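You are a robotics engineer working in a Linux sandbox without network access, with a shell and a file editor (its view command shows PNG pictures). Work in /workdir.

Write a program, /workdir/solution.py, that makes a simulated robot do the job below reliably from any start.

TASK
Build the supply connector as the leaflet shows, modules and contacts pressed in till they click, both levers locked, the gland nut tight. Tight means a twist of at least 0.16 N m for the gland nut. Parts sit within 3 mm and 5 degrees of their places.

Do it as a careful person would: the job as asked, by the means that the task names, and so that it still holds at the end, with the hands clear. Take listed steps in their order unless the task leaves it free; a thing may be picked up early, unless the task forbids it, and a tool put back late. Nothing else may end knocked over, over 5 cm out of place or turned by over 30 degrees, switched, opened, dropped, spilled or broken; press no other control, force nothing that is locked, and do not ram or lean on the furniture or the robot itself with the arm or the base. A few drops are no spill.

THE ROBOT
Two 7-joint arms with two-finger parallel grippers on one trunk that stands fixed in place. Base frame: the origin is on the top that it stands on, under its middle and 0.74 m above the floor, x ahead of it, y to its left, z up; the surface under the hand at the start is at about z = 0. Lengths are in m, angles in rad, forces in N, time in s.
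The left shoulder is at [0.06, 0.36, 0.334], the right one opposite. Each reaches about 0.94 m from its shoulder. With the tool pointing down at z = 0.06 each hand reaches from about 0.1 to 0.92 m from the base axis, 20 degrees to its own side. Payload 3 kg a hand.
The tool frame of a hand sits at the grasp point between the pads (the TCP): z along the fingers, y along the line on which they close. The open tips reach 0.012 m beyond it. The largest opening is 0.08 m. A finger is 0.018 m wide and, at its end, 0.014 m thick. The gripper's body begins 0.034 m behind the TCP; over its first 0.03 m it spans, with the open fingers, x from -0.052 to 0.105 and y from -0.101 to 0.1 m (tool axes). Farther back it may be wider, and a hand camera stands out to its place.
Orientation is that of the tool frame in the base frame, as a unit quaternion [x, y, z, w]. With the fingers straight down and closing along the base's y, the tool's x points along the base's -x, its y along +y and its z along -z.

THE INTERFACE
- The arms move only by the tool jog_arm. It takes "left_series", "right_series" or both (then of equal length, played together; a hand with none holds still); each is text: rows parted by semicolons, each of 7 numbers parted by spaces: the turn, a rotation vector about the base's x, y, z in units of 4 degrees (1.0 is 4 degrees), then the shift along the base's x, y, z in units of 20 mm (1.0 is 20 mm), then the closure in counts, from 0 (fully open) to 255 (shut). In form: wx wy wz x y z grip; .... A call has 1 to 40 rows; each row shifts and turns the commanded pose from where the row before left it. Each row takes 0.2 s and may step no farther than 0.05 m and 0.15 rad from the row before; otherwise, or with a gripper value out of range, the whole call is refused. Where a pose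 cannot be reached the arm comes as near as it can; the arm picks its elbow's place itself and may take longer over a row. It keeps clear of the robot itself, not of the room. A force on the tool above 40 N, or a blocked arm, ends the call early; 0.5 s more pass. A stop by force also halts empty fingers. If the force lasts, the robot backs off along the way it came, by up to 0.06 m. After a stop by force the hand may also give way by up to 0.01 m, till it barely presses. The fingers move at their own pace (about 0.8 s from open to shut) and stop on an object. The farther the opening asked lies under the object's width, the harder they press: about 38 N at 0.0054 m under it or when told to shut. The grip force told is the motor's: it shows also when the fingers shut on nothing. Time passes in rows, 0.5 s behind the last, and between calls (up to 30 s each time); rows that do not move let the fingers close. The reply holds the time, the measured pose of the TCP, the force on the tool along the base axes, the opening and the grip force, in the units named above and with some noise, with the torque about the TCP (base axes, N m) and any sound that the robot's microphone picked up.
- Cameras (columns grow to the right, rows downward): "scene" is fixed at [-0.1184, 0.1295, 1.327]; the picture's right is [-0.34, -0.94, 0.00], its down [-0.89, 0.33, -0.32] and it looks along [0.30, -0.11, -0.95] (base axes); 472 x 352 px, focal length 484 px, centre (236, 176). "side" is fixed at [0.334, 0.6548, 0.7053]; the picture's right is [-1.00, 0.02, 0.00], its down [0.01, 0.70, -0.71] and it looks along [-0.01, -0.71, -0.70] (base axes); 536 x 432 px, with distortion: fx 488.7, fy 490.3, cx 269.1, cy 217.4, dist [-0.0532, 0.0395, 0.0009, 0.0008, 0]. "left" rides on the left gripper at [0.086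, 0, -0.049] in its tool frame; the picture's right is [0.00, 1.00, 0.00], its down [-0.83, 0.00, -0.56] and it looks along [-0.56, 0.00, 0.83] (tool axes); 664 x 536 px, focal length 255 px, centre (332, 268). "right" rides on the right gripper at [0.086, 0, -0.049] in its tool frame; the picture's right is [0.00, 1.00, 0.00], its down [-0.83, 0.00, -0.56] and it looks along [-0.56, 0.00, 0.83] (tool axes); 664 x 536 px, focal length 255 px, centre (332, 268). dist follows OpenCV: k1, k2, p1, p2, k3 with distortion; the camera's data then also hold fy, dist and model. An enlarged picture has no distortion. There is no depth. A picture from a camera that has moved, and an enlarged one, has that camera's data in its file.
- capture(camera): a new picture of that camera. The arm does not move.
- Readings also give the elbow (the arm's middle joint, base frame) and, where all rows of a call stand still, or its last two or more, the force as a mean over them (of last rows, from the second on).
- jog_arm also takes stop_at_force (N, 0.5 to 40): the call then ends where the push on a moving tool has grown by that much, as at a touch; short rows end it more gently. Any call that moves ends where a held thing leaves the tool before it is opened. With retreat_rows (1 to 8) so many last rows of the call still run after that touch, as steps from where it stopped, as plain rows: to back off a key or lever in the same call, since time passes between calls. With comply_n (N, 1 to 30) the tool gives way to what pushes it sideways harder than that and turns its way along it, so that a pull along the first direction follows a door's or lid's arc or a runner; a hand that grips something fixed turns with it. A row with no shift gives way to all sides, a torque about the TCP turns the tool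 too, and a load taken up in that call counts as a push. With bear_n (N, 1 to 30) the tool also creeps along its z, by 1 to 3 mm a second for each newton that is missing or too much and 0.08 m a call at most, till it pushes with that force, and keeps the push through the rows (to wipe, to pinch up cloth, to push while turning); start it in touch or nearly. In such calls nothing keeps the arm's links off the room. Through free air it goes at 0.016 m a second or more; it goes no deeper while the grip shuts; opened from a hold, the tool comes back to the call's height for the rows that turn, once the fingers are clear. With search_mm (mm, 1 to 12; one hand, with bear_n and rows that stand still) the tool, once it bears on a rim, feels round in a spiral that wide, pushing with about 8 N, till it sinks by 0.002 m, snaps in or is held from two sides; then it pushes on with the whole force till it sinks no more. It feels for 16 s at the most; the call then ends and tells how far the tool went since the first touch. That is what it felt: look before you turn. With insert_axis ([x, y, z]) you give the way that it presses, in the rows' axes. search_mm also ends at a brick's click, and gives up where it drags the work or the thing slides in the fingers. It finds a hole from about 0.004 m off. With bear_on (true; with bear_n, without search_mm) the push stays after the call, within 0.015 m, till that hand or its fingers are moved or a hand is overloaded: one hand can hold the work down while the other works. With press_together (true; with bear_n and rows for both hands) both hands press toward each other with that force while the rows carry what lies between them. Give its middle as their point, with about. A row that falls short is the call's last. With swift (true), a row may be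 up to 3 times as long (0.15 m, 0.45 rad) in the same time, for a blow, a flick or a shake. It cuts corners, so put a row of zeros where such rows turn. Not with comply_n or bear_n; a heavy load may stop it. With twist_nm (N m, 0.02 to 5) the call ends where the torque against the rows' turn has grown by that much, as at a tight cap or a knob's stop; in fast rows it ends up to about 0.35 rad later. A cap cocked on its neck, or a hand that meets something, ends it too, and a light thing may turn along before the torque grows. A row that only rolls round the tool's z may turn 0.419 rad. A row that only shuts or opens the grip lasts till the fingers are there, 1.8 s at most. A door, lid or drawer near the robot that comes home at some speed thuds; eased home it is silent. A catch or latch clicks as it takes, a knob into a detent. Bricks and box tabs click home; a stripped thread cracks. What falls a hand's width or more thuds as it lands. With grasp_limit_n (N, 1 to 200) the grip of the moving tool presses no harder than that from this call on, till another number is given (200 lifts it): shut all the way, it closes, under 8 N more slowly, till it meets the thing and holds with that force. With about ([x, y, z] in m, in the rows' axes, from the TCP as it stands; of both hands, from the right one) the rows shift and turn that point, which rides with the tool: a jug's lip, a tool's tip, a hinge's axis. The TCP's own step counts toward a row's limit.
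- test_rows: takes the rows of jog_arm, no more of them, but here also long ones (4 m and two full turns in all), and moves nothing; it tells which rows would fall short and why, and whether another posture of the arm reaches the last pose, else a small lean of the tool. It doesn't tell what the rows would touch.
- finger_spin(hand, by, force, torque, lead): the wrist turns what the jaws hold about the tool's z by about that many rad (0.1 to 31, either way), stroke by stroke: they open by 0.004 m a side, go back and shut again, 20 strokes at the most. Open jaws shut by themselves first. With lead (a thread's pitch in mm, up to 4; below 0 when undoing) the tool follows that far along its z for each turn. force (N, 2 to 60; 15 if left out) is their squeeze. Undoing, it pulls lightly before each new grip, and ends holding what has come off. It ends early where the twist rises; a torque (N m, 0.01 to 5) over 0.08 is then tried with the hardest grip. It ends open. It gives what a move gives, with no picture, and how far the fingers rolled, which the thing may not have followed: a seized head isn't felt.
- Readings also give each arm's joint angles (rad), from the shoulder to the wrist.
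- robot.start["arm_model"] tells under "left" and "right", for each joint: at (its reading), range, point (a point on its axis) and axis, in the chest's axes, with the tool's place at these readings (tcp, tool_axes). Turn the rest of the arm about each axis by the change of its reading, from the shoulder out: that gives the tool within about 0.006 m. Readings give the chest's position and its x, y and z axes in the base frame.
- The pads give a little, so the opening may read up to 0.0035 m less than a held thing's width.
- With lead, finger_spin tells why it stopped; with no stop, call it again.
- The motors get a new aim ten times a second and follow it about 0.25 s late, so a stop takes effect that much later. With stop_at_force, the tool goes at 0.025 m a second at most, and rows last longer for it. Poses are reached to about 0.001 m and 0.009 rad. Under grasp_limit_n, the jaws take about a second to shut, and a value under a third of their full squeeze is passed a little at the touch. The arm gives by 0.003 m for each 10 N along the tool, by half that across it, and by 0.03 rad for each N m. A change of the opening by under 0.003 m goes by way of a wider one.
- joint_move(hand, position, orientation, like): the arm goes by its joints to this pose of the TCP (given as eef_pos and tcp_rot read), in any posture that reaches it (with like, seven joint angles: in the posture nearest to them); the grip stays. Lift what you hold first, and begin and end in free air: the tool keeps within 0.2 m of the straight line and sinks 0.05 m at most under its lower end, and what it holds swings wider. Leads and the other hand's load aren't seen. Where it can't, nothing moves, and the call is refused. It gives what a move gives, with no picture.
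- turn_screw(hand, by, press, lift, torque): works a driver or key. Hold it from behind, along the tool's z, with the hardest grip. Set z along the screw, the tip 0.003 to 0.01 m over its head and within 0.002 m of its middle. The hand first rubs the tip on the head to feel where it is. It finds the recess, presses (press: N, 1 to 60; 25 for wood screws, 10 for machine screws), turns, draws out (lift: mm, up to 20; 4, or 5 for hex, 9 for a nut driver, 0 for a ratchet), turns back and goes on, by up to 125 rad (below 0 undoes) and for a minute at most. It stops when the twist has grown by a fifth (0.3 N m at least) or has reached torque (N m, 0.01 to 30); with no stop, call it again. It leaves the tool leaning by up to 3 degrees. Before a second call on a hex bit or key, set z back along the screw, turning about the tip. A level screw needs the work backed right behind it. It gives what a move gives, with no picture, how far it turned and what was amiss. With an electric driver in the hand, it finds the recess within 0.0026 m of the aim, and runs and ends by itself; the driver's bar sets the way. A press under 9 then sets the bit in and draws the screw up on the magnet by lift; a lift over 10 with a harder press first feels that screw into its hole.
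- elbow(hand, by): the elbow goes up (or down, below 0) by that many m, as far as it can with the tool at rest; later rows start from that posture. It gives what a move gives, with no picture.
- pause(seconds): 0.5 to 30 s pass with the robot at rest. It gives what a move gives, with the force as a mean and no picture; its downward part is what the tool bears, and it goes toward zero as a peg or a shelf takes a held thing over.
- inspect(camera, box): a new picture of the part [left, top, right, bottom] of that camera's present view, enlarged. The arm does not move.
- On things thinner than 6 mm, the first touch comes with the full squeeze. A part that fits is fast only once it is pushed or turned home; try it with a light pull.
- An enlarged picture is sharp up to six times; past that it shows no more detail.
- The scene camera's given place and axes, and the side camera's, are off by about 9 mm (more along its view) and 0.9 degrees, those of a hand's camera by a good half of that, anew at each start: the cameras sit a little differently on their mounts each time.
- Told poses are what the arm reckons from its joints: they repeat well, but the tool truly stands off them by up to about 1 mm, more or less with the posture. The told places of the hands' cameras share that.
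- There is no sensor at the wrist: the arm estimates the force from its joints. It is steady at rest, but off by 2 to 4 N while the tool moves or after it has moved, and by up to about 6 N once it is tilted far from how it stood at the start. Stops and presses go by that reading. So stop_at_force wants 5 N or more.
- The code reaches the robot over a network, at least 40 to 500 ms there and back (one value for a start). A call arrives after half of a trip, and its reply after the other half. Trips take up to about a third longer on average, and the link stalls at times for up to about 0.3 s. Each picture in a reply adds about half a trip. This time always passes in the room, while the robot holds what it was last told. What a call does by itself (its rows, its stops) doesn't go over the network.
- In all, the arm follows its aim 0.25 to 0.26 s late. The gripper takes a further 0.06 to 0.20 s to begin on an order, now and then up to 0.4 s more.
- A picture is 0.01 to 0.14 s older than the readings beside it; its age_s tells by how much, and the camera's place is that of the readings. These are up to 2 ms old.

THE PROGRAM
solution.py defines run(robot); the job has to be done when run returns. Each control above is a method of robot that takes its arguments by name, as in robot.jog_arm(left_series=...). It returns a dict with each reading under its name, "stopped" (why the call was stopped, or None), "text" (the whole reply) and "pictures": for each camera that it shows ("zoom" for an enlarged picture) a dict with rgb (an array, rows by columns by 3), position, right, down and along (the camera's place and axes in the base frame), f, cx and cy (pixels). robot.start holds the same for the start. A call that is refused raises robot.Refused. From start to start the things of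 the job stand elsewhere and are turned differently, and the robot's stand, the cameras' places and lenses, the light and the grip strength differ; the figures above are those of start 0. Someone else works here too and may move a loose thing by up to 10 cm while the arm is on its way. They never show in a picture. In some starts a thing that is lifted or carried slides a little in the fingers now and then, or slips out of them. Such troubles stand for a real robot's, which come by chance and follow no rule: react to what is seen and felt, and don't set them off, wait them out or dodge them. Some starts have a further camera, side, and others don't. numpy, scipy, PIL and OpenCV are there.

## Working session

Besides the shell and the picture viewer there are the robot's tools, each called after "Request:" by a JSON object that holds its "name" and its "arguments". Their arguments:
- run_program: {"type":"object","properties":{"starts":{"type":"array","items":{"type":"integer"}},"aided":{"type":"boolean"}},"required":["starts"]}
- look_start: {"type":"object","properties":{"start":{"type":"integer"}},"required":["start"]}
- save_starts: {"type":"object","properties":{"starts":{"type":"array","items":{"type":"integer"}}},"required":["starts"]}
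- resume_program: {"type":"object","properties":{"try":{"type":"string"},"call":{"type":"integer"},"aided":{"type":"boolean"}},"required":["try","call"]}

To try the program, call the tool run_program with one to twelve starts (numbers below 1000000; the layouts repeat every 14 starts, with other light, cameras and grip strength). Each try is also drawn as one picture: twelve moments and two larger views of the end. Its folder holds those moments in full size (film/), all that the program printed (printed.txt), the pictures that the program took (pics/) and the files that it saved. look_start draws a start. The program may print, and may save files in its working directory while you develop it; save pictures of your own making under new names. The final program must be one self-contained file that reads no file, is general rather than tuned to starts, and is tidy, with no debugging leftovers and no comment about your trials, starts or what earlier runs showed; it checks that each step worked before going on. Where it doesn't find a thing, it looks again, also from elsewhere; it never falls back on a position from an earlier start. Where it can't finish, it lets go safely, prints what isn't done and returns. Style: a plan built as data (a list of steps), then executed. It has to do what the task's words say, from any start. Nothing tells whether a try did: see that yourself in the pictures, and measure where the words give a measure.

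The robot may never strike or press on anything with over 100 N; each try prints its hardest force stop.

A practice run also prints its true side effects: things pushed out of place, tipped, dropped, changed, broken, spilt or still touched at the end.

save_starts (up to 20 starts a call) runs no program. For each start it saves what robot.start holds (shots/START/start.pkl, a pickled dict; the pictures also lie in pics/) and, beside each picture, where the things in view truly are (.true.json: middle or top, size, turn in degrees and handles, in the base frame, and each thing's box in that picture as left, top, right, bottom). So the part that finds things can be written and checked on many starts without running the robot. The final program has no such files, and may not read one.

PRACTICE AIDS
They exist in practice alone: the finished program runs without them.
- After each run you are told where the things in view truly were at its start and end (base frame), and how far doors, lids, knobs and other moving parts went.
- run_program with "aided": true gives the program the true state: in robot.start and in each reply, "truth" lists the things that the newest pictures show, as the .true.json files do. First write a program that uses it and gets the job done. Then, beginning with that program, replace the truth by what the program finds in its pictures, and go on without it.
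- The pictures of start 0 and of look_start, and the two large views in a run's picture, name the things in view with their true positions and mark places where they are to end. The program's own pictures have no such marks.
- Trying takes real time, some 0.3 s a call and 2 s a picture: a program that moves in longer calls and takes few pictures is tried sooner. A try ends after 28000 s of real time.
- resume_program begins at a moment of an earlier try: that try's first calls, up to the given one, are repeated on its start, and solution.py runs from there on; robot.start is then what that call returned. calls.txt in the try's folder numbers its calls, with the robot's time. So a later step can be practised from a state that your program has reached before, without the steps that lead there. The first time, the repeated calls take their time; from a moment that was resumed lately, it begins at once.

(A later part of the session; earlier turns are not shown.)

```bash
cd /workdir; wc -l src/*.py; cat src/i_skills.py
```

```text
   161 src/a_head.py
   143 src/b_kin.py
   184 src/c_parts.py
   211 src/d_sight.py
   138 src/e_paths.py
   279 src/f_cell.py
   220 src/g_find.py
   319 src/g_survey.py
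   222 src/h_grasps.py
   440 src/i_skills.py
   103 src/z_plan.py
  2420 total


# ---------------------------------------------------------------- handling

@dataclass
class Fitting:
    """How a kind of part goes in. Heights count from its seat, in mm."""
    clear: float        # where it is free of everything
    mouth: float        # where it first meets its guide
    guided: float       # where it may be let go at the latest
    force: float        # how hard it is pressed home, in N
    pads: tuple         # for each press with the fingertips, the places (mm) where they may bear
    clicks: bool = False
    straddle: float = 0.0   # how far the fingers are open for that


FITTINGS = {
    "frame": Fitting(40, 9, 3, 8, ([(0, 41, 16.4)], [(0, -41, 16.4)])),
    "module": Fitting(52, 15, 7, 22, ([(0, 0, 36), (0, 3, 36), (0, -3, 36)],), True),
    "contact": Fitting(45, 16, 7, 25, ([(0, 0, 34), (3, 0, 34), (-3, 0, 34)],), True),
    "gasket": Fitting(80, 13, 7, 8, tuple([(0, side * y, 6) for y in (45, 35, 25)] for side in (1, -1)), straddle=0.049),
    "hood": Fitting(75, 7, 0, 10, ([(0, 45, 66)], [(0, -45, 66)])),
    "plug": Fitting(40, 14, 5, 8, ([(0, 0, 24)],)),
    "nut": Fitting(45, 8, 2, 5, ([(0, 0, 26)],)),
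}
DOWN = [0.0, 0.0, -1.0]
SOFT_GRIP, FULL_GRIP = 2, 200      # N


def box_round(thing, margin, pose=None):
    """Corners of a box that holds a thing with a margin."""
    points = (pose or thing.pose)(thing.shape.skin)
    return (points[:, None] + margin * np.r_[np.eye(3), -np.eye(3)]).reshape(-1, 3)


def convincing(cell, thing, fit):
    """Whether enough of a thing's edges show; a contact mirrors its surroundings and shows fewer."""
    return fit.share > (0.3 if thing.kind == "contact" else 0.4) - 0.03 * min(cell.tries, 4) and fit.amount > 8


def look_in_hand(cell, hand):
    """Measures how the held part sits in the fingers."""
    thing, held = cell.loads[hand]
    if thing.gives:
        thing.squash = min((cell.opening(hand) + 1.2 * MM) / thing.width, 1)
    view = cell.look(hand, box_round(thing, 12 * MM, cell.tool(hand) * held))
    tool, others = cell.tool(hand), cell.solids()

    def fitted(shift, angle):
        start = (tool * held).turned(tool.R[:, 1] * angle, tool(Z * PAD_MIDDLE)).shifted(shift)
        slides = freedom(tool.R.T * np.array([[5], [1], [5]]) * MM, [tool.R[:, 1] * 7 * DEG])
        fit = fit_shape([view], thing.shape, start, slides, others, guesses=2)
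        return fit_shape([view], thing.shape, fit.pose, any_way(0.7 * MM, 0.7 * DEG), others, guesses=0)

    fit = fitted(0 * Z, 0)
    shift, angle = fit.pose.gap(tool * held)
    if fit.share < (0.35 if shift < 1.5 * MM and angle < 4 * DEG else 0.5):
        slid = max((fitted(-Z * drop * MM, angle * DEG) for drop in (0, 9) for angle in (-26, -13, 0, 13, 26)),
                   key=Fit.evidence)
        fit = slid if slid.evidence() > 1.5 * fit.evidence() + 5 else fit
    now = tool.inv() * fit.pose
    DEBUG("held", thing.name, "moved", ((now(thing.shape.middle) - held(thing.shape.middle)) * 1e3).round(1), (turn_of(now.R @ held.R.T) / DEG).round(1), "%.2f %d" % (fit.share, fit.amount))
    if not convincing(cell, thing, fit):
        raise Trouble(f"the {thing.name} does not sit in the fingers as it should")
    cell.loads[hand] = thing, now


def look_at_host(cell, hand, host):
    """Where a fitted thing stands as a camera sees it from where it is."""
    view = cell.look(hand, box_round(host, 3 * MM))
    return host_in(cell, hand, view, host)


def host_in(cell, hand, view, host):
    """Where a fitted thing stands in a view, going also by the parts that have clicked into it."""
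    guests = [thing for thing in cell.things.values() if thing.latched_in == host.name]
    poses = [host.pose.inv() * guest.pose for guest in guests]
    shape = Shape(sum((guest.shape.solids.placed(pose) for guest, pose in zip(guests, poses)), host.shape.solids),
                  np.concatenate([host.shape.edges, *(pose(guest.shape.edges) for guest, pose in zip(guests, poses))]),
                  host.shape.barrels)
    others = cell.solids([host, *guests])
    if cell.loads[hand]:
        others += cell.loads[hand][0].shape.solids.placed(cell.tool(hand) * cell.loads[hand][1])
    ways = freedom([X * 3 * MM, Y * 3.5 * MM, Z * 0.7 * MM], [Z * DEG])
    fit = fit_shape([view], shape, host.pose, ways, others, guesses=3)
    DEBUG("host", host.name, show(fit.pose), "moved", ((fit.pose.p - host.pose.p) * 1e3).round(1), "%.2f %d" % (fit.share, fit.amount))
    return fit.pose if fit.share > 0.3 and fit.amount > 25 else host.pose


def rise(cell, hand, height=HOVER):
    """Straight up from where the hand is, as far as the arm reaches."""
    cell.jog(hand, [cell.aims[hand].shifted(Z * height)], 0.07, rest=1)


def let_go(cell, hand):
    thing, held = cell.loads[hand]
    thing.pose, thing.squash, cell.loads[hand] = cell.tool(hand) * held, 1.0, None
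    cell.aims[hand] = cell.tool(hand)
    cell.set_fingers(hand, max(cell.opening(hand), thing.width) + LETTING_GO, grasp_limit_n=FULL_GRIP)
    rise(cell, hand)


def take(cell, thing, pick):
    """Looks at a part from above it, grips it and lifts it."""
    hand, thing.pose, thing.width = pick.hand, pick.pose, pick.grasp.width
    cell.take_turn(hand)
    cell.set_fingers(hand, pick.opening, grasp_limit_n=FULL_GRIP)
    cell.go(hand, pick.postures)
    view = cell.look(hand, box_round(thing, 14 * MM))
    ways = freedom(np.diag([6, 6, 1.5]) * MM, [Z * min(10 * DEG, 6 * MM / thing.shape.radius)])
    fit = fit_shape([view], thing.shape, thing.pose, ways, cell.solids([thing]), guesses=3)
    DEBUG("loose", thing.name, show(fit.pose), "moved", ((fit.pose.p - thing.pose.p) * 1e3).round(1), "%.2f %d" % (fit.share, fit.amount))
    if convincing(cell, thing, fit):
        thing.pose = fit.pose if thing.shape.symmetry or fit.pose.R[2, 2] < 0.99 else Pose(fit.pose.p, thing.pose.R)
    elif not thing.jammed:
        cell.lose(thing, "is not where it was")
    if np.linalg.norm(thing.middle - pick.pose(thing.shape.middle)) > 5 * MM:
        raise Trouble(f"the {thing.name} has shifted")
    grip = pick.nudge.tool(thing.pose * pick.grasp.tool)
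    cell.settle(hand, backed(grip, 0.7 * HOVER), within=0.6 * MM)
    if cell.jog(hand, [grip], 0.025, rest=2, stop_at_force=8) and cell.tool(hand).gap(grip)[0] > 2.5 * MM:
        rise(cell, hand)
        cell.lose(thing, "was in the way of the fingers")
    width = cell.set_fingers(hand, 0, grasp_limit_n=SOFT_GRIP if thing.gives else FULL_GRIP)
    DEBUG("gripped", round(width * 1e3, 1), (cell.tool(hand).p - grip.p) * 1e3)
    if not (0.3 * thing.width if thing.gives else max(thing.width - 4.5 * MM, 1.2 * MM)) < width < thing.width + 2.5 * MM:
        cell.set_fingers(hand, pick.opening, grasp_limit_n=FULL_GRIP)
        rise(cell, hand)
        cell.lose(thing, "was not between the fingers")
    cell.loads[hand], thing.jammed = (thing, cell.tool(hand).inv() * grip * pick.grasp.tool.inv()), False
    rise(cell, hand)
    look_in_hand(cell, hand)


def deliver(cell, hand, goals):
    """Brings the held part above the handiest of some goals; tells which."""
    number, q = plan_delivery(cell, hand, goals)
    if number is None:
        raise Trouble(f"the {cell.loads[hand][0].name} cannot be brought there as it is held")
    cell.go(hand, q)
    return number


def put_down(cell, hand):
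    """Sets the held part down on open bench."""
    thing = cell.loads[hand][0]
    goals = free_spots(cell, thing)
    goal = goals.poses[deliver(cell, hand, goals)]
    try:
        look_in_hand(cell, hand)
    except Lost:
        raise
    except Trouble:
        print(f"Putting the {thing.name} down by feel.")
    home = goal * cell.loads[hand][1].inv()
    cell.jog(hand, [home.shifted(Z * 0.02)], 0.06)
    cell.jog(hand, [home.shifted(-Z * MM)], 0.012, stop_at_force=6)
    let_go(cell, hand)
    thing.pose = goal.shifted(-Z * thing.shape.solids.placed(goal).lowest())


def regrip(cell, thing):
    """Moves a part that cannot go straight to its seat onto open bench, turning it upright as far as may be."""
    goals = free_spots(cell, thing)
    for nudge in NUDGES:
        pick = plan_pick(cell, thing, goals, nudge)
        if pick:
            take(cell, thing, pick)
            return put_down(cell, pick.hand)
    cell.lose(thing, "cannot be gripped where it seems to lie")


# ----------------------------------------------------------------- fitting

def seat_goals(thing, seat):
    fitting = FITTINGS[thing.kind]
    lifts = np.unique(np.linspace(0, fitting.guided, 4)) * MM
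    poses = [twin.shifted(Z * lift) for twin in twins(thing, seat) for lift in lifts]
    return Goals(poses, np.resize(lifts, len(poses)) / (4 * MM), fitting.clear * MM)


def line_up(cell, hand, host, seat, height):
    """Brings the held part to a height above its seat, by sight; returns the tool's pose for the seat itself."""
    for round_ in range(4):
        look_in_hand(cell, hand)
        home = look_at_host(cell, hand, host) * seat * cell.loads[hand][1].inv()
        miss = np.linalg.norm((home.p - cell.tool(hand).p)[:2])
        cell.settle(hand, home.shifted(Z * (height + 8 * MM * (round_ == 0))), 0.06)
        if round_ and miss < 1.5 * MM:
            break
    return home


def insert(cell, hand, host, seat, lift):
    """Lowers the held part into its guide, down to a lift above its seat, and presses it home if that is none.

    Returns by how much the hand felt it too high; a soft part tells nothing.
    """
    thing = cell.loads[hand][0]
    fitting = FITTINGS[thing.kind]
    for _ in range(2):
        if thing.kind == "gasket":
            line_up(cell, hand, host, seat, 0.045)
        home = line_up(cell, hand, host, seat, (fitting.mouth + 4) * MM)

        def height():
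            return cell.tool(hand).p[2] - home.p[2]

        depth = lift + 1.5 * MM if thing.kind == "gasket" else lift or -2 * MM
        cell.jog(hand, [home.shifted(Z * depth)], 0.01, rest=2, stop_at_force=10 if fitting.force > 5 else 6)
        DEBUG("in", ((cell.tool(hand).p - home.p) * 1e3).round(1), cell.force(hand), "lift", lift * 1e3)
        inside = max(lift + 2.5 * MM, 0.5 * fitting.mouth * MM)
        if height() > inside:
            cell.jog(hand, [], rest=4, bear_n=min(fitting.force, 12), search_mm=4, insert_axis=DOWN)
            DEBUG("search", ((cell.tool(hand).p - home.p) * 1e3).round(1), cell.force(hand), cell.now["text"][-300:])
        if height() < inside:
            break
        rise(cell, hand, (fitting.mouth + 14) * MM - height())
    else:
        raise Trouble(f"the {thing.name} does not go in")
    if not lift and thing.kind not in ("gasket", "nut"):
        push_home(cell, hand, home, fitting)
    return np.inf if thing.kind == "gasket" else height()


def push_home(cell, hand, home, fitting):
    """Pushes straight down with the force for a fitting, and once more harder if that has to click and doesn't."""
    for force in (fitting.force, fitting.force + 7):
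        cell.jog(hand, [cell.aims[hand].shifted(Z * (home.p[2] - cell.aims[hand].p[2] - force * 0.5 * MM))], 0.009,
                 rest=2, stop_at_force=force)
        DEBUG("push", force, ((cell.tool(hand).p - home.p) * 1e3).round(1), cell.force(hand), cell.clicks)
        if cell.clicks or not fitting.clicks:
            return


def excess_height(cell, hand, thing, host, seat):
    """Looks by how much a part stands above its seat."""
    view = cell.look(hand, box_round(thing, 16 * MM))
    home, others, fits = host_in(cell, hand, view, host) * seat, cell.solids([thing]), []
    for height in np.arange(0, FITTINGS[thing.kind].mouth + 1, 5) * MM:
        ways = freedom([X * 0.8 * MM, Y * 0.8 * MM, Z * 4 * MM], [Z * DEG])
        fits.append(fit_shape([view], thing.shape, home.shifted(Z * height), ways, others))
    fit = max(fits, key=lambda fit: fit.share - 8 * abs(fit.pose.p[2] - home.p[2]))
    DEBUG("seated", thing.name, show(fit.pose), ((fit.pose.p - home.p) * 1e3).round(1), "%.2f %d" % (fit.share, fit.amount), "clicks", cell.clicks)
    if fit.share < 0.25:
        cell.lose(thing, "is not in its seat")
    return fit.pose.p[2] - home.p[2]


def reach(cell, tools, costs, opening, without, approach=HOVER):
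    """Brings the handier hand above the best of some tool poses; returns the hand and the pose's number."""
    options = []
    for hand in HANDS:
        space = cell.space(hand, without, other_at_rest=True)
        slack = space.tool_slack(np.array([tool.p for tool in tools]), np.array([tool.R for tool in tools]), opening)
        costs_here = np.where(slack > 0, costs + MM / (np.abs(slack) + MM), np.inf)
        options.append((*handiest(cell, space, tools, costs_here, approach), hand))
    _, number, q, hand = min(options, key=lambda option: option[0])
    if number is None:
        raise Trouble("no hand can get there")
    cell.take_turn(hand)
    cell.set_fingers(hand, opening, grasp_limit_n=FULL_GRIP)
    cell.go(hand, q)
    return hand, number


def press(cell, thing, host, seat):
    """Presses a part home with the fingertips; returns the hand and by how much each press found it too high."""
    fitting, heights = FITTINGS[thing.kind], []
    for spots in fitting.pads:
        yaws = np.array([90, 270] if fitting.straddle else [90, 270, 0, 180]) * DEG
        tips = [seat * Pose(np.array(spot) * MM + Z * FINGER_TIP, pointing_down(yaw)) for spot in spots for yaw in yaws]
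        costs = np.repeat(np.arange(len(spots)), len(yaws))
        hand, number = reach(cell, [host.pose * tip.shifted(Z * MM) for tip in tips], costs, fitting.straddle, [thing])
        home = look_at_host(cell, hand, host) * tips[number]
        cell.settle(hand, home.shifted(Z * (fitting.mouth + 5) * MM))
        push_home(cell, hand, home, fitting)
        heights.append(cell.tool(hand).p[2] - home.p[2])
        DEBUG("pressed", np.round(heights[-1] * 1e3, 1), cell.force(hand), cell.clicks)
        rise(cell, hand)
    return hand, np.array(heights)


def in_guide(thing, seat):
    """Whether a part stands in the mouth of its seat."""
    for twin in twins(thing, thing.pose):
        offset = seat.inv() * twin
        if (np.hypot(*offset.p[:2]) < 3 * MM and offset.p[2] < (FITTINGS[thing.kind].mouth - 2) * MM
                and seat.gap(twin)[1] < 12 * DEG):
            return True
    return False


def put_in(cell, thing, host, seat):
    """Takes a loose part to its seat and lets it go there; returns the hand and by how much it felt too high."""
    for _ in range(3):
        goals = seat_goals(thing, host.pose * seat)
        pick = plan_pick(cell, thing, goals)
        if pick:
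            break
        regrip(cell, thing)
    else:
        raise Trouble(f"no grip takes the {thing.name} to its seat")
    take(cell, thing, pick)
    goal = host.pose.inv() * goals.poses[deliver(cell, pick.hand, goals)]
    cell.clicks, lift = 0, round(goal.p[2] - seat.p[2], 4)
    felt = insert(cell, pick.hand, host, goal.shifted(-Z * lift), lift)
    let_go(cell, pick.hand)
    return pick.hand, felt


def is_home(cell, hand, thing, host, seat, felt):
    """Whether a part that felt too high by so much is home: by its click, or else by sight."""
    if FITTINGS[thing.kind].clicks:
        return felt < 3 * MM if cell.clicks else felt < 1.2 * MM and cell.tries > 1
    leeway = 0.25 * MM * cell.tries
    return felt < 2 * MM + leeway and excess_height(cell, hand, thing, host, seat) < 3 * MM + 2 * leeway


def fit_part(cell, name, host_name, seat):
    """Puts a part into its seat on a host, presses it home and checks that it is."""
    if name not in cell.things:
        search(cell, cell.last_seen)
    if name not in cell.things:
        raise Trouble(f"the {name} is nowhere to be seen")
    thing, host = cell.things[name], cell.things[host_name]
    fitting, hand, felt = FITTINGS[thing.kind], None, np.inf
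    if thing.jammed or not in_guide(thing, host.pose * seat):
        hand, felt = put_in(cell, thing, host, seat)
    thing.pose = host.pose * seat
    if not is_home(cell, hand, thing, host, seat, felt):
        hand, heights = press(cell, thing, host, seat)
        if heights.min() < -0.4 * MM * max(fitting.force, 8):
            cell.lose(thing, "is not in its seat")
        if heights.max() > 5 * MM:
            thing.pose, thing.jammed = thing.pose.shifted(Z * heights.mean()), True
            look_closely(cell, thing)
        if thing.jammed or not is_home(cell, hand, thing, host, seat, heights.max()):
            raise Trouble(f"the {name} does not go home")
    thing.fitted, thing.latched_in = True, host_name * fitting.clicks


# ------------------------------------------------------- levers and the nut

def lever_path(base, name, R, angles):
    """Tool poses that keep the pads on a lever's roller at some angles."""
    return [Pose((base * lever_pose(name, angle)).p - R[:, 2] * PAD_MIDDLE, R) for angle in angles]


def reach_lever(cell, lever, start):
    """Brings an open hand before a lever that is raised by an angle; returns the hand and its axes."""
    outward, options = cell.housing.R @ rot(Z, LEVERS[lever.name]) @ Y, []
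    for hand, lean, side in product(HANDS, np.radians([25, 15, 35, 45, 55]), (1, -1)):
        along, closing = -Z * np.cos(lean) - outward * np.sin(lean), side * np.cross(outward, Z)
        R = np.c_[np.cross(closing, along), closing, along]
        path = lever_path(cell.housing, lever.name, R, np.linspace(LEVER_TRAVEL, start, 5))
        path = [backed(path[0], 0.04), *path, backed(path[-1])]
        space = cell.space(hand, [lever], other_at_rest=True)
        slack = space.tool_slack(np.array([tool.p for tool in path]), R, WIDEST).min()
        q, cost = cell.ranked(hand, *space.postures_along(path), REST_POSTURE) if slack > 0 else ((), ())
        if len(q):
            options.append((0.5 * cost[0] + 3 * abs(lean - 25 * DEG) + 3 * MM / (slack + MM), len(options), hand, R, q))
    if not options:
        raise Trouble(f"no hand can get at the {lever.name}")
    _, _, hand, R, q = sorted(options)[cell.tries // 2 % len(options)]
    cell.take_turn(hand)
    cell.set_fingers(hand, WIDEST, grasp_limit_n=FULL_GRIP)
    cell.go(hand, q)
    return hand, R


def grips_lever(cell, hand):
    return abs(cell.set_fingers(hand, 0) - LEVER_WIDTH) < 5 * MM


def lock_lever(cell, name):
    """Takes a lever by the ends of its roller, swings it up to its stop and feels that it stays there."""
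    lever, start = cell.things[name], (0, 1, 0, 0.5)[cell.tries % 4] * LEVER_TRAVEL
    hand, R = reach_lever(cell, lever, start)
    base = look_at_host(cell, hand, cell.things["housing"])
    angles = np.arange(start, LEVER_TRAVEL + 9 * DEG, 4 * DEG)
    path, locked = lever_path(base, name, R, angles), False
    cell.settle(hand, backed(path[0], 0.035))
    cell.jog(hand, [path[0]], 0.025, rest=2, stop_at_force=8)
    if cell.tool(hand).gap(path[0])[0] < 4 * MM and grips_lever(cell, hand):
        unloaded = cell.force(hand)
        stopped = (cell.jog(hand, path[:-4], 0.025, stop_at_force=30)
                   or cell.jog(hand, path[-4:], 0.008, rest=2, stop_at_force=20))
        angle = angles[np.argmin([cell.tool(hand).gap(tool)[0] for tool in path])]
        at_stop = stopped or np.linalg.norm(cell.force(hand) - unloaded) > 10
        DEBUG("swung", ((cell.tool(hand).p - path[-3].p) * 1e3).round(1), cell.force(hand), cell.opening(hand), angle / DEG, at_stop)
        lever.pose, cell.aims[hand] = cell.housing * lever_pose(name, min(angle, LEVER_TRAVEL)), cell.tool(hand)
        cell.set_fingers(hand, WIDEST)
        locked = at_stop and angle > LEVER_TRAVEL - 6 * DEG and grips_lever(cell, hand)
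    cell.set_fingers(hand, WIDEST)
    cell.jog(hand, [backed(cell.tool(hand), 0.04)], 0.06, rest=2)
    if not locked:
        raise Trouble(f"the {name} is not locked")


def nut_in(cell, hand, nut, hood):
    """Looks how the nut sits on the hood's thread."""
    view = cell.look(hand, box_round(nut, 0.03))
    base = host_in(cell, hand, view, hood)
    start = base * hood.pose.inv() * nut.pose
    ways = freedom([X * MM, Y * MM, Z * 5 * MM], [Z * 12 * DEG])
    fit = max((fit_shape([view], nut.shape, start * Pose(R=rot(Z, yaw * DEG)), ways, cell.solids([nut]), guesses=2)
               for yaw in (0, 20, -20)), key=lambda fit: fit.share)
    DEBUG("nut", show(base.inv() * fit.pose), "%.2f" % fit.share)
    if fit.share < 0.3:
        cell.lose(nut, "is not on the thread")
    return fit.pose, (base.inv() * fit.pose).p[2]


def tighten_nut(cell, seat, home, twist):
    """Screws the nut down from its seat on the thread to its home height, until it takes a twist."""
    if "nut" not in cell.things or not cell.things["nut"].fitted:
        fit_part(cell, "nut", "hood", seat)
    nut, hood = cell.things["nut"], cell.things["hood"]
    grip = Pose(Z * (11.5 * MM + PAD_MIDDLE), pointing_down(90 * DEG))
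    tools = [twin * grip for twin in twins(nut, nut.pose)]
    hand, number = reach(cell, tools, np.zeros(len(tools)), 0.052, [nut])
    pose, _ = nut_in(cell, hand, nut, hood)
    tool = min((twin * grip for twin in twins(nut, pose)), key=lambda tool: tool.gap(tools[number])[1])
    cell.settle(hand, tool.shifted(Z * 0.03))
    if cell.jog(hand, [tool], 0.025, rest=2, stop_at_force=8) and cell.tool(hand).gap(tool)[0] > 3 * MM:
        raise Trouble("the fingers do not get round the nut")
    tight = 0
    for _ in range(5):
        reply = cell.ask("finger_spin", hand=hand, by=3.0 if tight else 20.0, force=15, torque=twist, lead=1.5)
        DEBUG("spun", ((cell.tool(hand).p - tool.p) * 1e3).round(1), cell.joints(hand)[6], reply["text"][-400:])
        tight = tight + 1 if "rose to the torque" in reply["text"] else 0
        if tight == 2:
            break
    cell.aims[hand], cell.openings[hand] = cell.tool(hand), max(cell.opening(hand), 0.05)
    rise(cell, hand)
    _, height = nut_in(cell, hand, nut, hood)
    nut.pose = hood.pose * Pose(Z * np.clip(height, home, seat.p[2]))
    if tight < 2 or height > home + 2.2 * MM:
        raise Trouble("the nut is not tight")
```

```bash
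cd /workdir; cat src/z_plan.py; cat src/f_cell.py
```

```text
# ---------------------------------------------------------------- the plan

@dataclass
class Step:
    title: str
    action: object
    arguments: tuple = ()
    tries: int = 7


def raise_hands(cell):
    for hand in HANDS:
        rise(cell, hand, max(0.36 - cell.tool(hand).p[2], 0))


def survey(cell):
    search(cell)
    if missing(cell):
        print("Not seen so far:", ", ".join(missing(cell)))


NUT_SEAT = Pose(Z * 72.4 * MM)
PLAN = [
    Step("raising the hands", raise_hands),
    Step("finding the housing", find_housing, tries=2),
    *[Step(f"calibrating the {hand} camera", calibrate, (hand,), 4) for hand in HANDS],
    Step("finding the parts", survey, tries=2),
    Step("the frame in the housing", fit_part, ("frame", "housing", Pose(Z * 40 * MM))),
    *[Step(f"the {name} in the frame", fit_part, (name, "frame", Pose([0, (2.5 - k) * POCKET_PITCH, 3 * MM])))
      for k, name in enumerate(MODULES)],
    *[Step(f"the {name} in the black module", fit_part, (name, "black module", Pose([side * HOLE_OFFSET, 0, 20 * MM])))
      for name, side in zip(SORTS["contact"].names, (1, -1))],
    Step("the gasket on the housing", fit_part, ("gasket", "housing", Pose(Z * 36 * MM))),
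    Step("the hood on the housing", fit_part, ("hood", "housing", Pose(Z * 42 * MM))),
    *[Step(f"locking the {name}", lock_lever, (name,), 6) for name in LEVERS],
    Step("the plug in the hood", fit_part, ("plug", "hood", Pose(Z * 66 * MM))),
    Step("the nut on the hood", fit_part, ("nut", "hood", NUT_SEAT)),
    Step("tightening the nut", tighten_nut, (NUT_SEAT, 68 * MM, 0.3), 4),
]


def recover(cell):
    """After a failed try: lifts the hands clear and puts down what they hold."""
    for hand in HANDS:
        for _ in range(3):
            try:
                if cell.tool(hand).p[2] < 0.19:
                    rise(cell, hand, min(0.19 - cell.tool(hand).p[2], 0.05))
                if cell.loads[hand]:
                    put_down(cell, hand)
                break
            except (Trouble, cell.robot.Refused) as trouble:
                print(f"While clearing the {hand} hand: {trouble}")
        if cell.loads[hand]:
            set_down_blindly(cell, hand)


def set_down_blindly(cell, hand):
    """Lowers the held part until it touches whatever is under it, and lets it go."""
    thing = cell.loads[hand][0]
    try:
        cell.jog(hand, [cell.tool(hand).shifted(-Z * cell.tool(hand).p[2])], 0.025, stop_at_force=6)
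        let_go(cell, hand)
        cell.lose(thing, "was set down out of place")
    except Lost as lost:
        print(lost)


def carry_out(cell, step):
    for cell.tries in range(step.tries):
        DEBUG("=====", step.title, cell.tries, checkpoint(cell, step))
        try:
            step.action(cell, *step.arguments)
            return True
        except (Trouble, cell.robot.Refused, ValueError, LookupError) as trouble:
            DEBUG("" if isinstance(trouble, (Trouble, cell.robot.Refused)) else "BUG " + traceback.format_exc())
            print(f"Trouble with {step.title}: {trouble}")
            recover(cell)
    return False


def withdraw(cell):
    for hand in HANDS:
        try:
            cell.rest(hand)
        except Trouble as trouble:
            print(f"The {hand} arm stays where it is: {trouble}")


def execute(cell, plan):
    for number, step in enumerate(plan):
        if not carry_out(cell, step):
            print("Not done:", "; ".join(left.title for left in plan[number:]))
            break
    else:
        print("The connector is built.")
    withdraw(cell)


def run(robot):
    execute(Cell(robot), PLAN)


# ---------------------------------------------------- the robot in its cell

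WIDEST = 0.08
REST_POSTURE = np.array([0.0, -0.45, 0.0, 1.6, 0.0, 1.0, 0.0])
PAD_MIDDLE = 3.5 * MM
FINGER_TIP = 12.5 * MM
CLEAR_SIGHT = rot(Y, -16 * DEG) @ Z     # from the camera through the part of its picture that the fingers leave free


@dataclass
class Thing:
    name: str
    kind: str
    pose: Pose
    fitted: bool = False
    latched_in: str = ""    # the name of the thing that it has clicked into
    jammed: bool = False    # it stands askew in its seat and has to come out again
    width: float = 0.0      # between the fingers, as it was last taken
    squash: float = 1.0     # the share of its width that the fingers leave a soft thing

    @property
    def shape(self):
        shape = SHAPES.get(self.name, SHAPES[self.kind])
        return shape.narrowed(self.squash) if self.squash < 1 else shape

    @property
    def gives(self):
        """Whether it squashes in the grip that it was last taken in."""
        return self.kind == "gasket" and self.width > 0.02

    @property
    def middle(self):
        return self.pose(self.shape.middle)

    def solids(self):
        return self.shape.solids.placed(self.pose)


def finger_solids(opening):
    half = opening / 2 / MM
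    solids = block(21, 101, (-130, -34))
    for side in (-1, 1):
        solids += block(9.5, sorted((side * (half + 0.3), side * (half + 15.5))), (-8, 13))
        solids += block(11, sorted((side * (half + 4), side * (half + 26))), (-34, -6))
    return solids


class Cell:
    """The robot, what it has last been told, and what is known of the things around it."""

    def __init__(self, robot):
        self.robot, self.now, self.tools, self.clicks = robot, {}, {}, 0
        self.note(robot.start)
        self.things = {}
        self.last_seen = None       # where the part that was lost last has been
        self.searching = True
        self.tries = 0      # how often the present step has failed
        self.mounts = {hand: Pose() for hand in HANDS}
        self.aims = {hand: self.tool(hand) for hand in HANDS}
        self.openings = {hand: WIDEST for hand in HANDS}
        self.loads = {hand: None for hand in HANDS}     # a thing and its pose in the tool's axes

    # readings

    def note(self, reply):
        self.now = {**self.now, "stopped": None, "text": "", **reply}
        self.clicks += sum("heard" in line and ("snap" in line or "click" in line) for line in self.now["text"].splitlines())
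        for hand in HANDS:
            if f"{hand}_eef_pos" in reply:
                self.tools[hand] = Pose(reply[f"{hand}_eef_pos"], Rotation.from_quat(reply[f"{hand}_tcp_rot"]).as_matrix())
        return self.now

    def ask(self, control, **arguments):
        return self.note(getattr(self.robot, control)(**arguments))

    def tool(self, hand):
        return self.tools[hand]

    def joints(self, hand):
        return np.array(self.now[f"{hand}_joint angles"])

    def opening(self, hand):
        return self.now[f"{hand}_opening"]

    def force(self, hand):
        return np.array(self.now[f"{hand}_contact_force"])

    # what is where

    @property
    def housing(self):
        return self.things["housing"].pose

    def set_housing(self, pose):
        self.things["housing"] = Thing("housing", "housing", pose, True)
        self.things.update({name: Thing(name, "lever", pose * lever_pose(name, 0), True) for name in LEVERS})

    def solids(self, without=()):
        """The things on the bench, but for some and those in the hands."""
        skipped = [*without, *(load[0] for load in self.loads.values() if load)]
        return Solids(item for thing in self.things.values() if not any(thing is other for other in skipped)
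                      for item in thing.solids().items)

    def lose(self, thing, why):
        """Gives up what was known of a part's place."""
        for hand, load in self.loads.items():
            if load and load[0] is thing:
                thing.pose, self.loads[hand] = self.tool(hand) * load[1], None
        self.last_seen = thing.middle
        del self.things[thing.name]
        raise Lost(f"the {thing.name} {why}")

    def mind_load(self, hand, stopped):
        if self.loads[hand] and stopped:
            self.ask("pause", seconds=0.8)
        if self.loads[hand] and self.opening(hand) < min(4 * MM, self.loads[hand][0].width / 4):
            self.lose(self.loads[hand][0], "slipped out of the fingers")

    def room(self):
        """The bench top, the limits of the work place, and room for whatever has not been seen yet."""
        solids = block(2000, 2000, (-500, 0))
        if "housing" in self.things:
            limits = block((520, 1500), 2000, (0, 2000)) + block(2000, (-1500, -585), (0, 2000))
            solids += limits.placed(self.housing)
        if "leaflet" not in self.things:
            solids += block((450, 1000), 1000, (0, 270))
        if self.searching:
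            solids += block((-100, 1000), 1000, (0, 90))
        return solids

    def space(self, hand, without=(), other_at_rest=False):
        other = HANDS[1 - HANDS.index(hand)]
        other_arm = arm_spheres(link_frames(other, REST_POSTURE if other_at_rest else self.joints(other)))
        load = None
        if self.loads[hand]:
            thing, held = self.loads[hand]
            load = np.c_[held(thing.shape.skin), np.zeros(len(thing.shape.skin))]
        return Space(hand, self.room() + self.solids(without), other_arm, max(self.opening(hand), 0), load)

    # moves

    def jog(self, hand, poses, speed=0.12, opening=None, rest=0, **options):
        """Straight moves through some poses; returns why the robot stopped short, if it did."""
        if opening is not None:
            self.openings[hand] = opening
        grip = round(255 * (1 - np.clip(self.openings[hand] / WIDEST, 0, 1)))
        path = [self.aims[hand], *stages([self.aims[hand], *poses], 0.2 * speed, min(0.14, 2 * speed))]
        path += path[-1:] * rest
        rows = [" ".join(f"{number:.5f}" for number in (*turn_of(b.R @ a.R.T) / (4 * DEG), *(b.p - a.p) / 0.02))
                + f" {grip}" for a, b in zip(path, path[1:])]
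        for first in range(0, len(rows), 40):
            reply = self.ask("jog_arm", **{f"{hand}_series": ";".join(rows[first:first + 40])}, **options)
            self.aims[hand] = path[min(first + 40, len(rows))]
            stopped = reply["stopped"] or ("out of reach" in reply["text"] and "out of reach")
            if stopped or "bear_n" in options:
                self.aims[hand] = self.tool(hand)
            self.mind_load(hand, stopped)
            if stopped:
                return stopped
        return None

    def settle(self, hand, pose, speed=0.08, within=0.5 * MM):
        """Goes to a pose in free air and takes out what friction in the joints leaves of the way."""
        aim = pose
        for _ in range(3):
            stopped = self.jog(hand, [aim], speed, rest=3)
            if stopped:
                raise Trouble(f"the {hand} hand was stopped: {stopped}")
            miss = pose.p - self.tool(hand).p
            if np.linalg.norm(miss[:2]) < within:
                return
            aim = aim.shifted(0.5 * miss)

    def set_fingers(self, hand, opening, **options):
        self.jog(hand, [], opening=opening, rest=1, **options)
        return self.opening(hand)

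    def go(self, hand, goals):
        """Takes an arm by its joints to one of some postures (the best first), low and clear of everything."""
        space = self.space(hand)
        for headroom, tries in ((0.06, 30), (0.15, 60), (0.35, 250)):
            path = find_path(space, self.joints(hand), goals[:4], headroom, tries)
            if path:
                break
        else:
            raise Trouble(f"no free way for the {hand} arm")
        for a, b in zip([self.joints(hand), *path], path):
            for q in gentle_legs(hand, a, b):
                self.swing(hand, q)

    def swing(self, hand, q, splits=3):
        """One joint move; where the robot finds no way for it, two shorter ones."""
        pose = Pose(*tool_frames(hand, q))
        try:
            self.ask("joint_move", hand=hand, position=pose.p.tolist(), like=q.tolist(),
                     orientation=Rotation.from_matrix(pose.R).as_quat().tolist())
        except self.robot.Refused as refusal:
            if not splits:
                raise Trouble(f"the {hand} arm cannot go there: {refusal}") from None
            self.swing(hand, (self.joints(hand) + q) / 2, splits - 1)
            self.swing(hand, q, splits - 1)
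            return
        stopped = self.now["stopped"]
        self.aims[hand] = self.tool(hand) if stopped else pose
        self.mind_load(hand, stopped)
        if stopped:
            raise Trouble(f"the {hand} arm was stopped: {stopped}")

    def rest(self, hand):
        if travel(self.joints(hand), REST_POSTURE) > 0.3:
            self.go(hand, REST_POSTURE[None])

    def take_turn(self, hand):
        """Gets the other arm out of the way."""
        self.rest(HANDS[1 - HANDS.index(hand)])

    def ranked(self, hand, q, slack, start=None):
        """Postures and their costs, the handiest first."""
        cost = travel(q, self.joints(hand) if start is None else start) + 2 * (1 - slack / ROOMY) ** 2
        return q[np.argsort(cost)], np.sort(cost)

    # pictures

    def blinds(self, hand):
        """The parts of the robot that may stand in a camera's way."""
        blinds = finger_solids(self.opening(hand)).placed(self.tool(hand)) + FEET + STAND
        for side in HANDS:
            centres = arm_spheres(link_frames(side, self.joints(side)))
            blinds += Solids((Pose(centre), np.full(3, radius), True)
                             for centre, radius, link in zip(centres, LINK_RADII, LINK_OF) if link < 5 or side != hand)
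        return blinds

    def lens(self, hand):
        """The whole view of a hand's camera as it stands, to reckon with; its picture is not a new one."""
        camera = self.tool(hand) * CAMERA
        place = dict(zip(("right", "down", "along"), camera.R.T), position=camera.p)
        return View({**self.robot.start["pictures"][hand], **place}, self.mounts[hand], self.blinds(hand))

    def look(self, hand, points=None):
        """A new picture from a hand's camera, enlarged so that some points fill it."""
        lens = self.lens(hand)
        if points is None:
            picture = self.ask("capture", camera=hand)["pictures"][hand]
        else:
            pixels = np.clip(lens.project(np.reshape(points, (-1, 3))), 0, lens.size)
            half = lens.size / 2 * np.clip((np.ptp(pixels, axis=0) / lens.size).max(), 1 / 6, 1)
            middle = np.clip((pixels.min(0) + pixels.max(0)) / 2, half, lens.size - half)
            box = [int(round(side)) for side in (*(middle - half), *(middle + half))]
            picture = self.ask("inspect", camera=hand, box=box)["pictures"]["zoom"]
        view = View(picture, self.mounts[hand], lens.blinds)
        self.tools[hand] = view.told * CAMERA.inv()
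        return view

    def go_and_see(self, hand, point, eyes, yaws=np.arange(-120, 121, 40) * DEG):
        """Puts a camera at the handiest of some places, looking past the fingers at a point."""
        self.take_turn(hand)
        space, best = self.space(hand), None
        screens = self.solids() + FEET + STAND
        for eye in eyes:
            if screens.hide((point + unit(eye - point) * 0.035)[None], eye)[0]:
                continue
            for yaw in yaws:
                sight = pointing_down(yaw) @ CLEAR_SIGHT
                R = turn(unit(np.cross(sight, point - eye)) * angle_between(sight, point - eye)) @ pointing_down(yaw)
                tool = Pose(eye - R @ CAMERA.p, R)
                if space.tool_slack(tool.p, tool.R) > 0.012:
                    q, cost = self.ranked(hand, *space.postures_along([tool]))
                    if len(q) and (best is None or cost[0] < best[0]):
                        best = cost[0], q
        if best is None:
            raise Trouble(f"the {hand} camera cannot get there")
        self.go(hand, best[1])


def eyes_round(point, distance, bearings, slants):
    """Places at a distance from a point, at some bearings and slanting from the vertical (in degrees)."""
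    return [point + rot(Z, bearing * DEG) @ rot(Y, slant * DEG) @ Z * distance for bearing in bearings for slant in slants]
```

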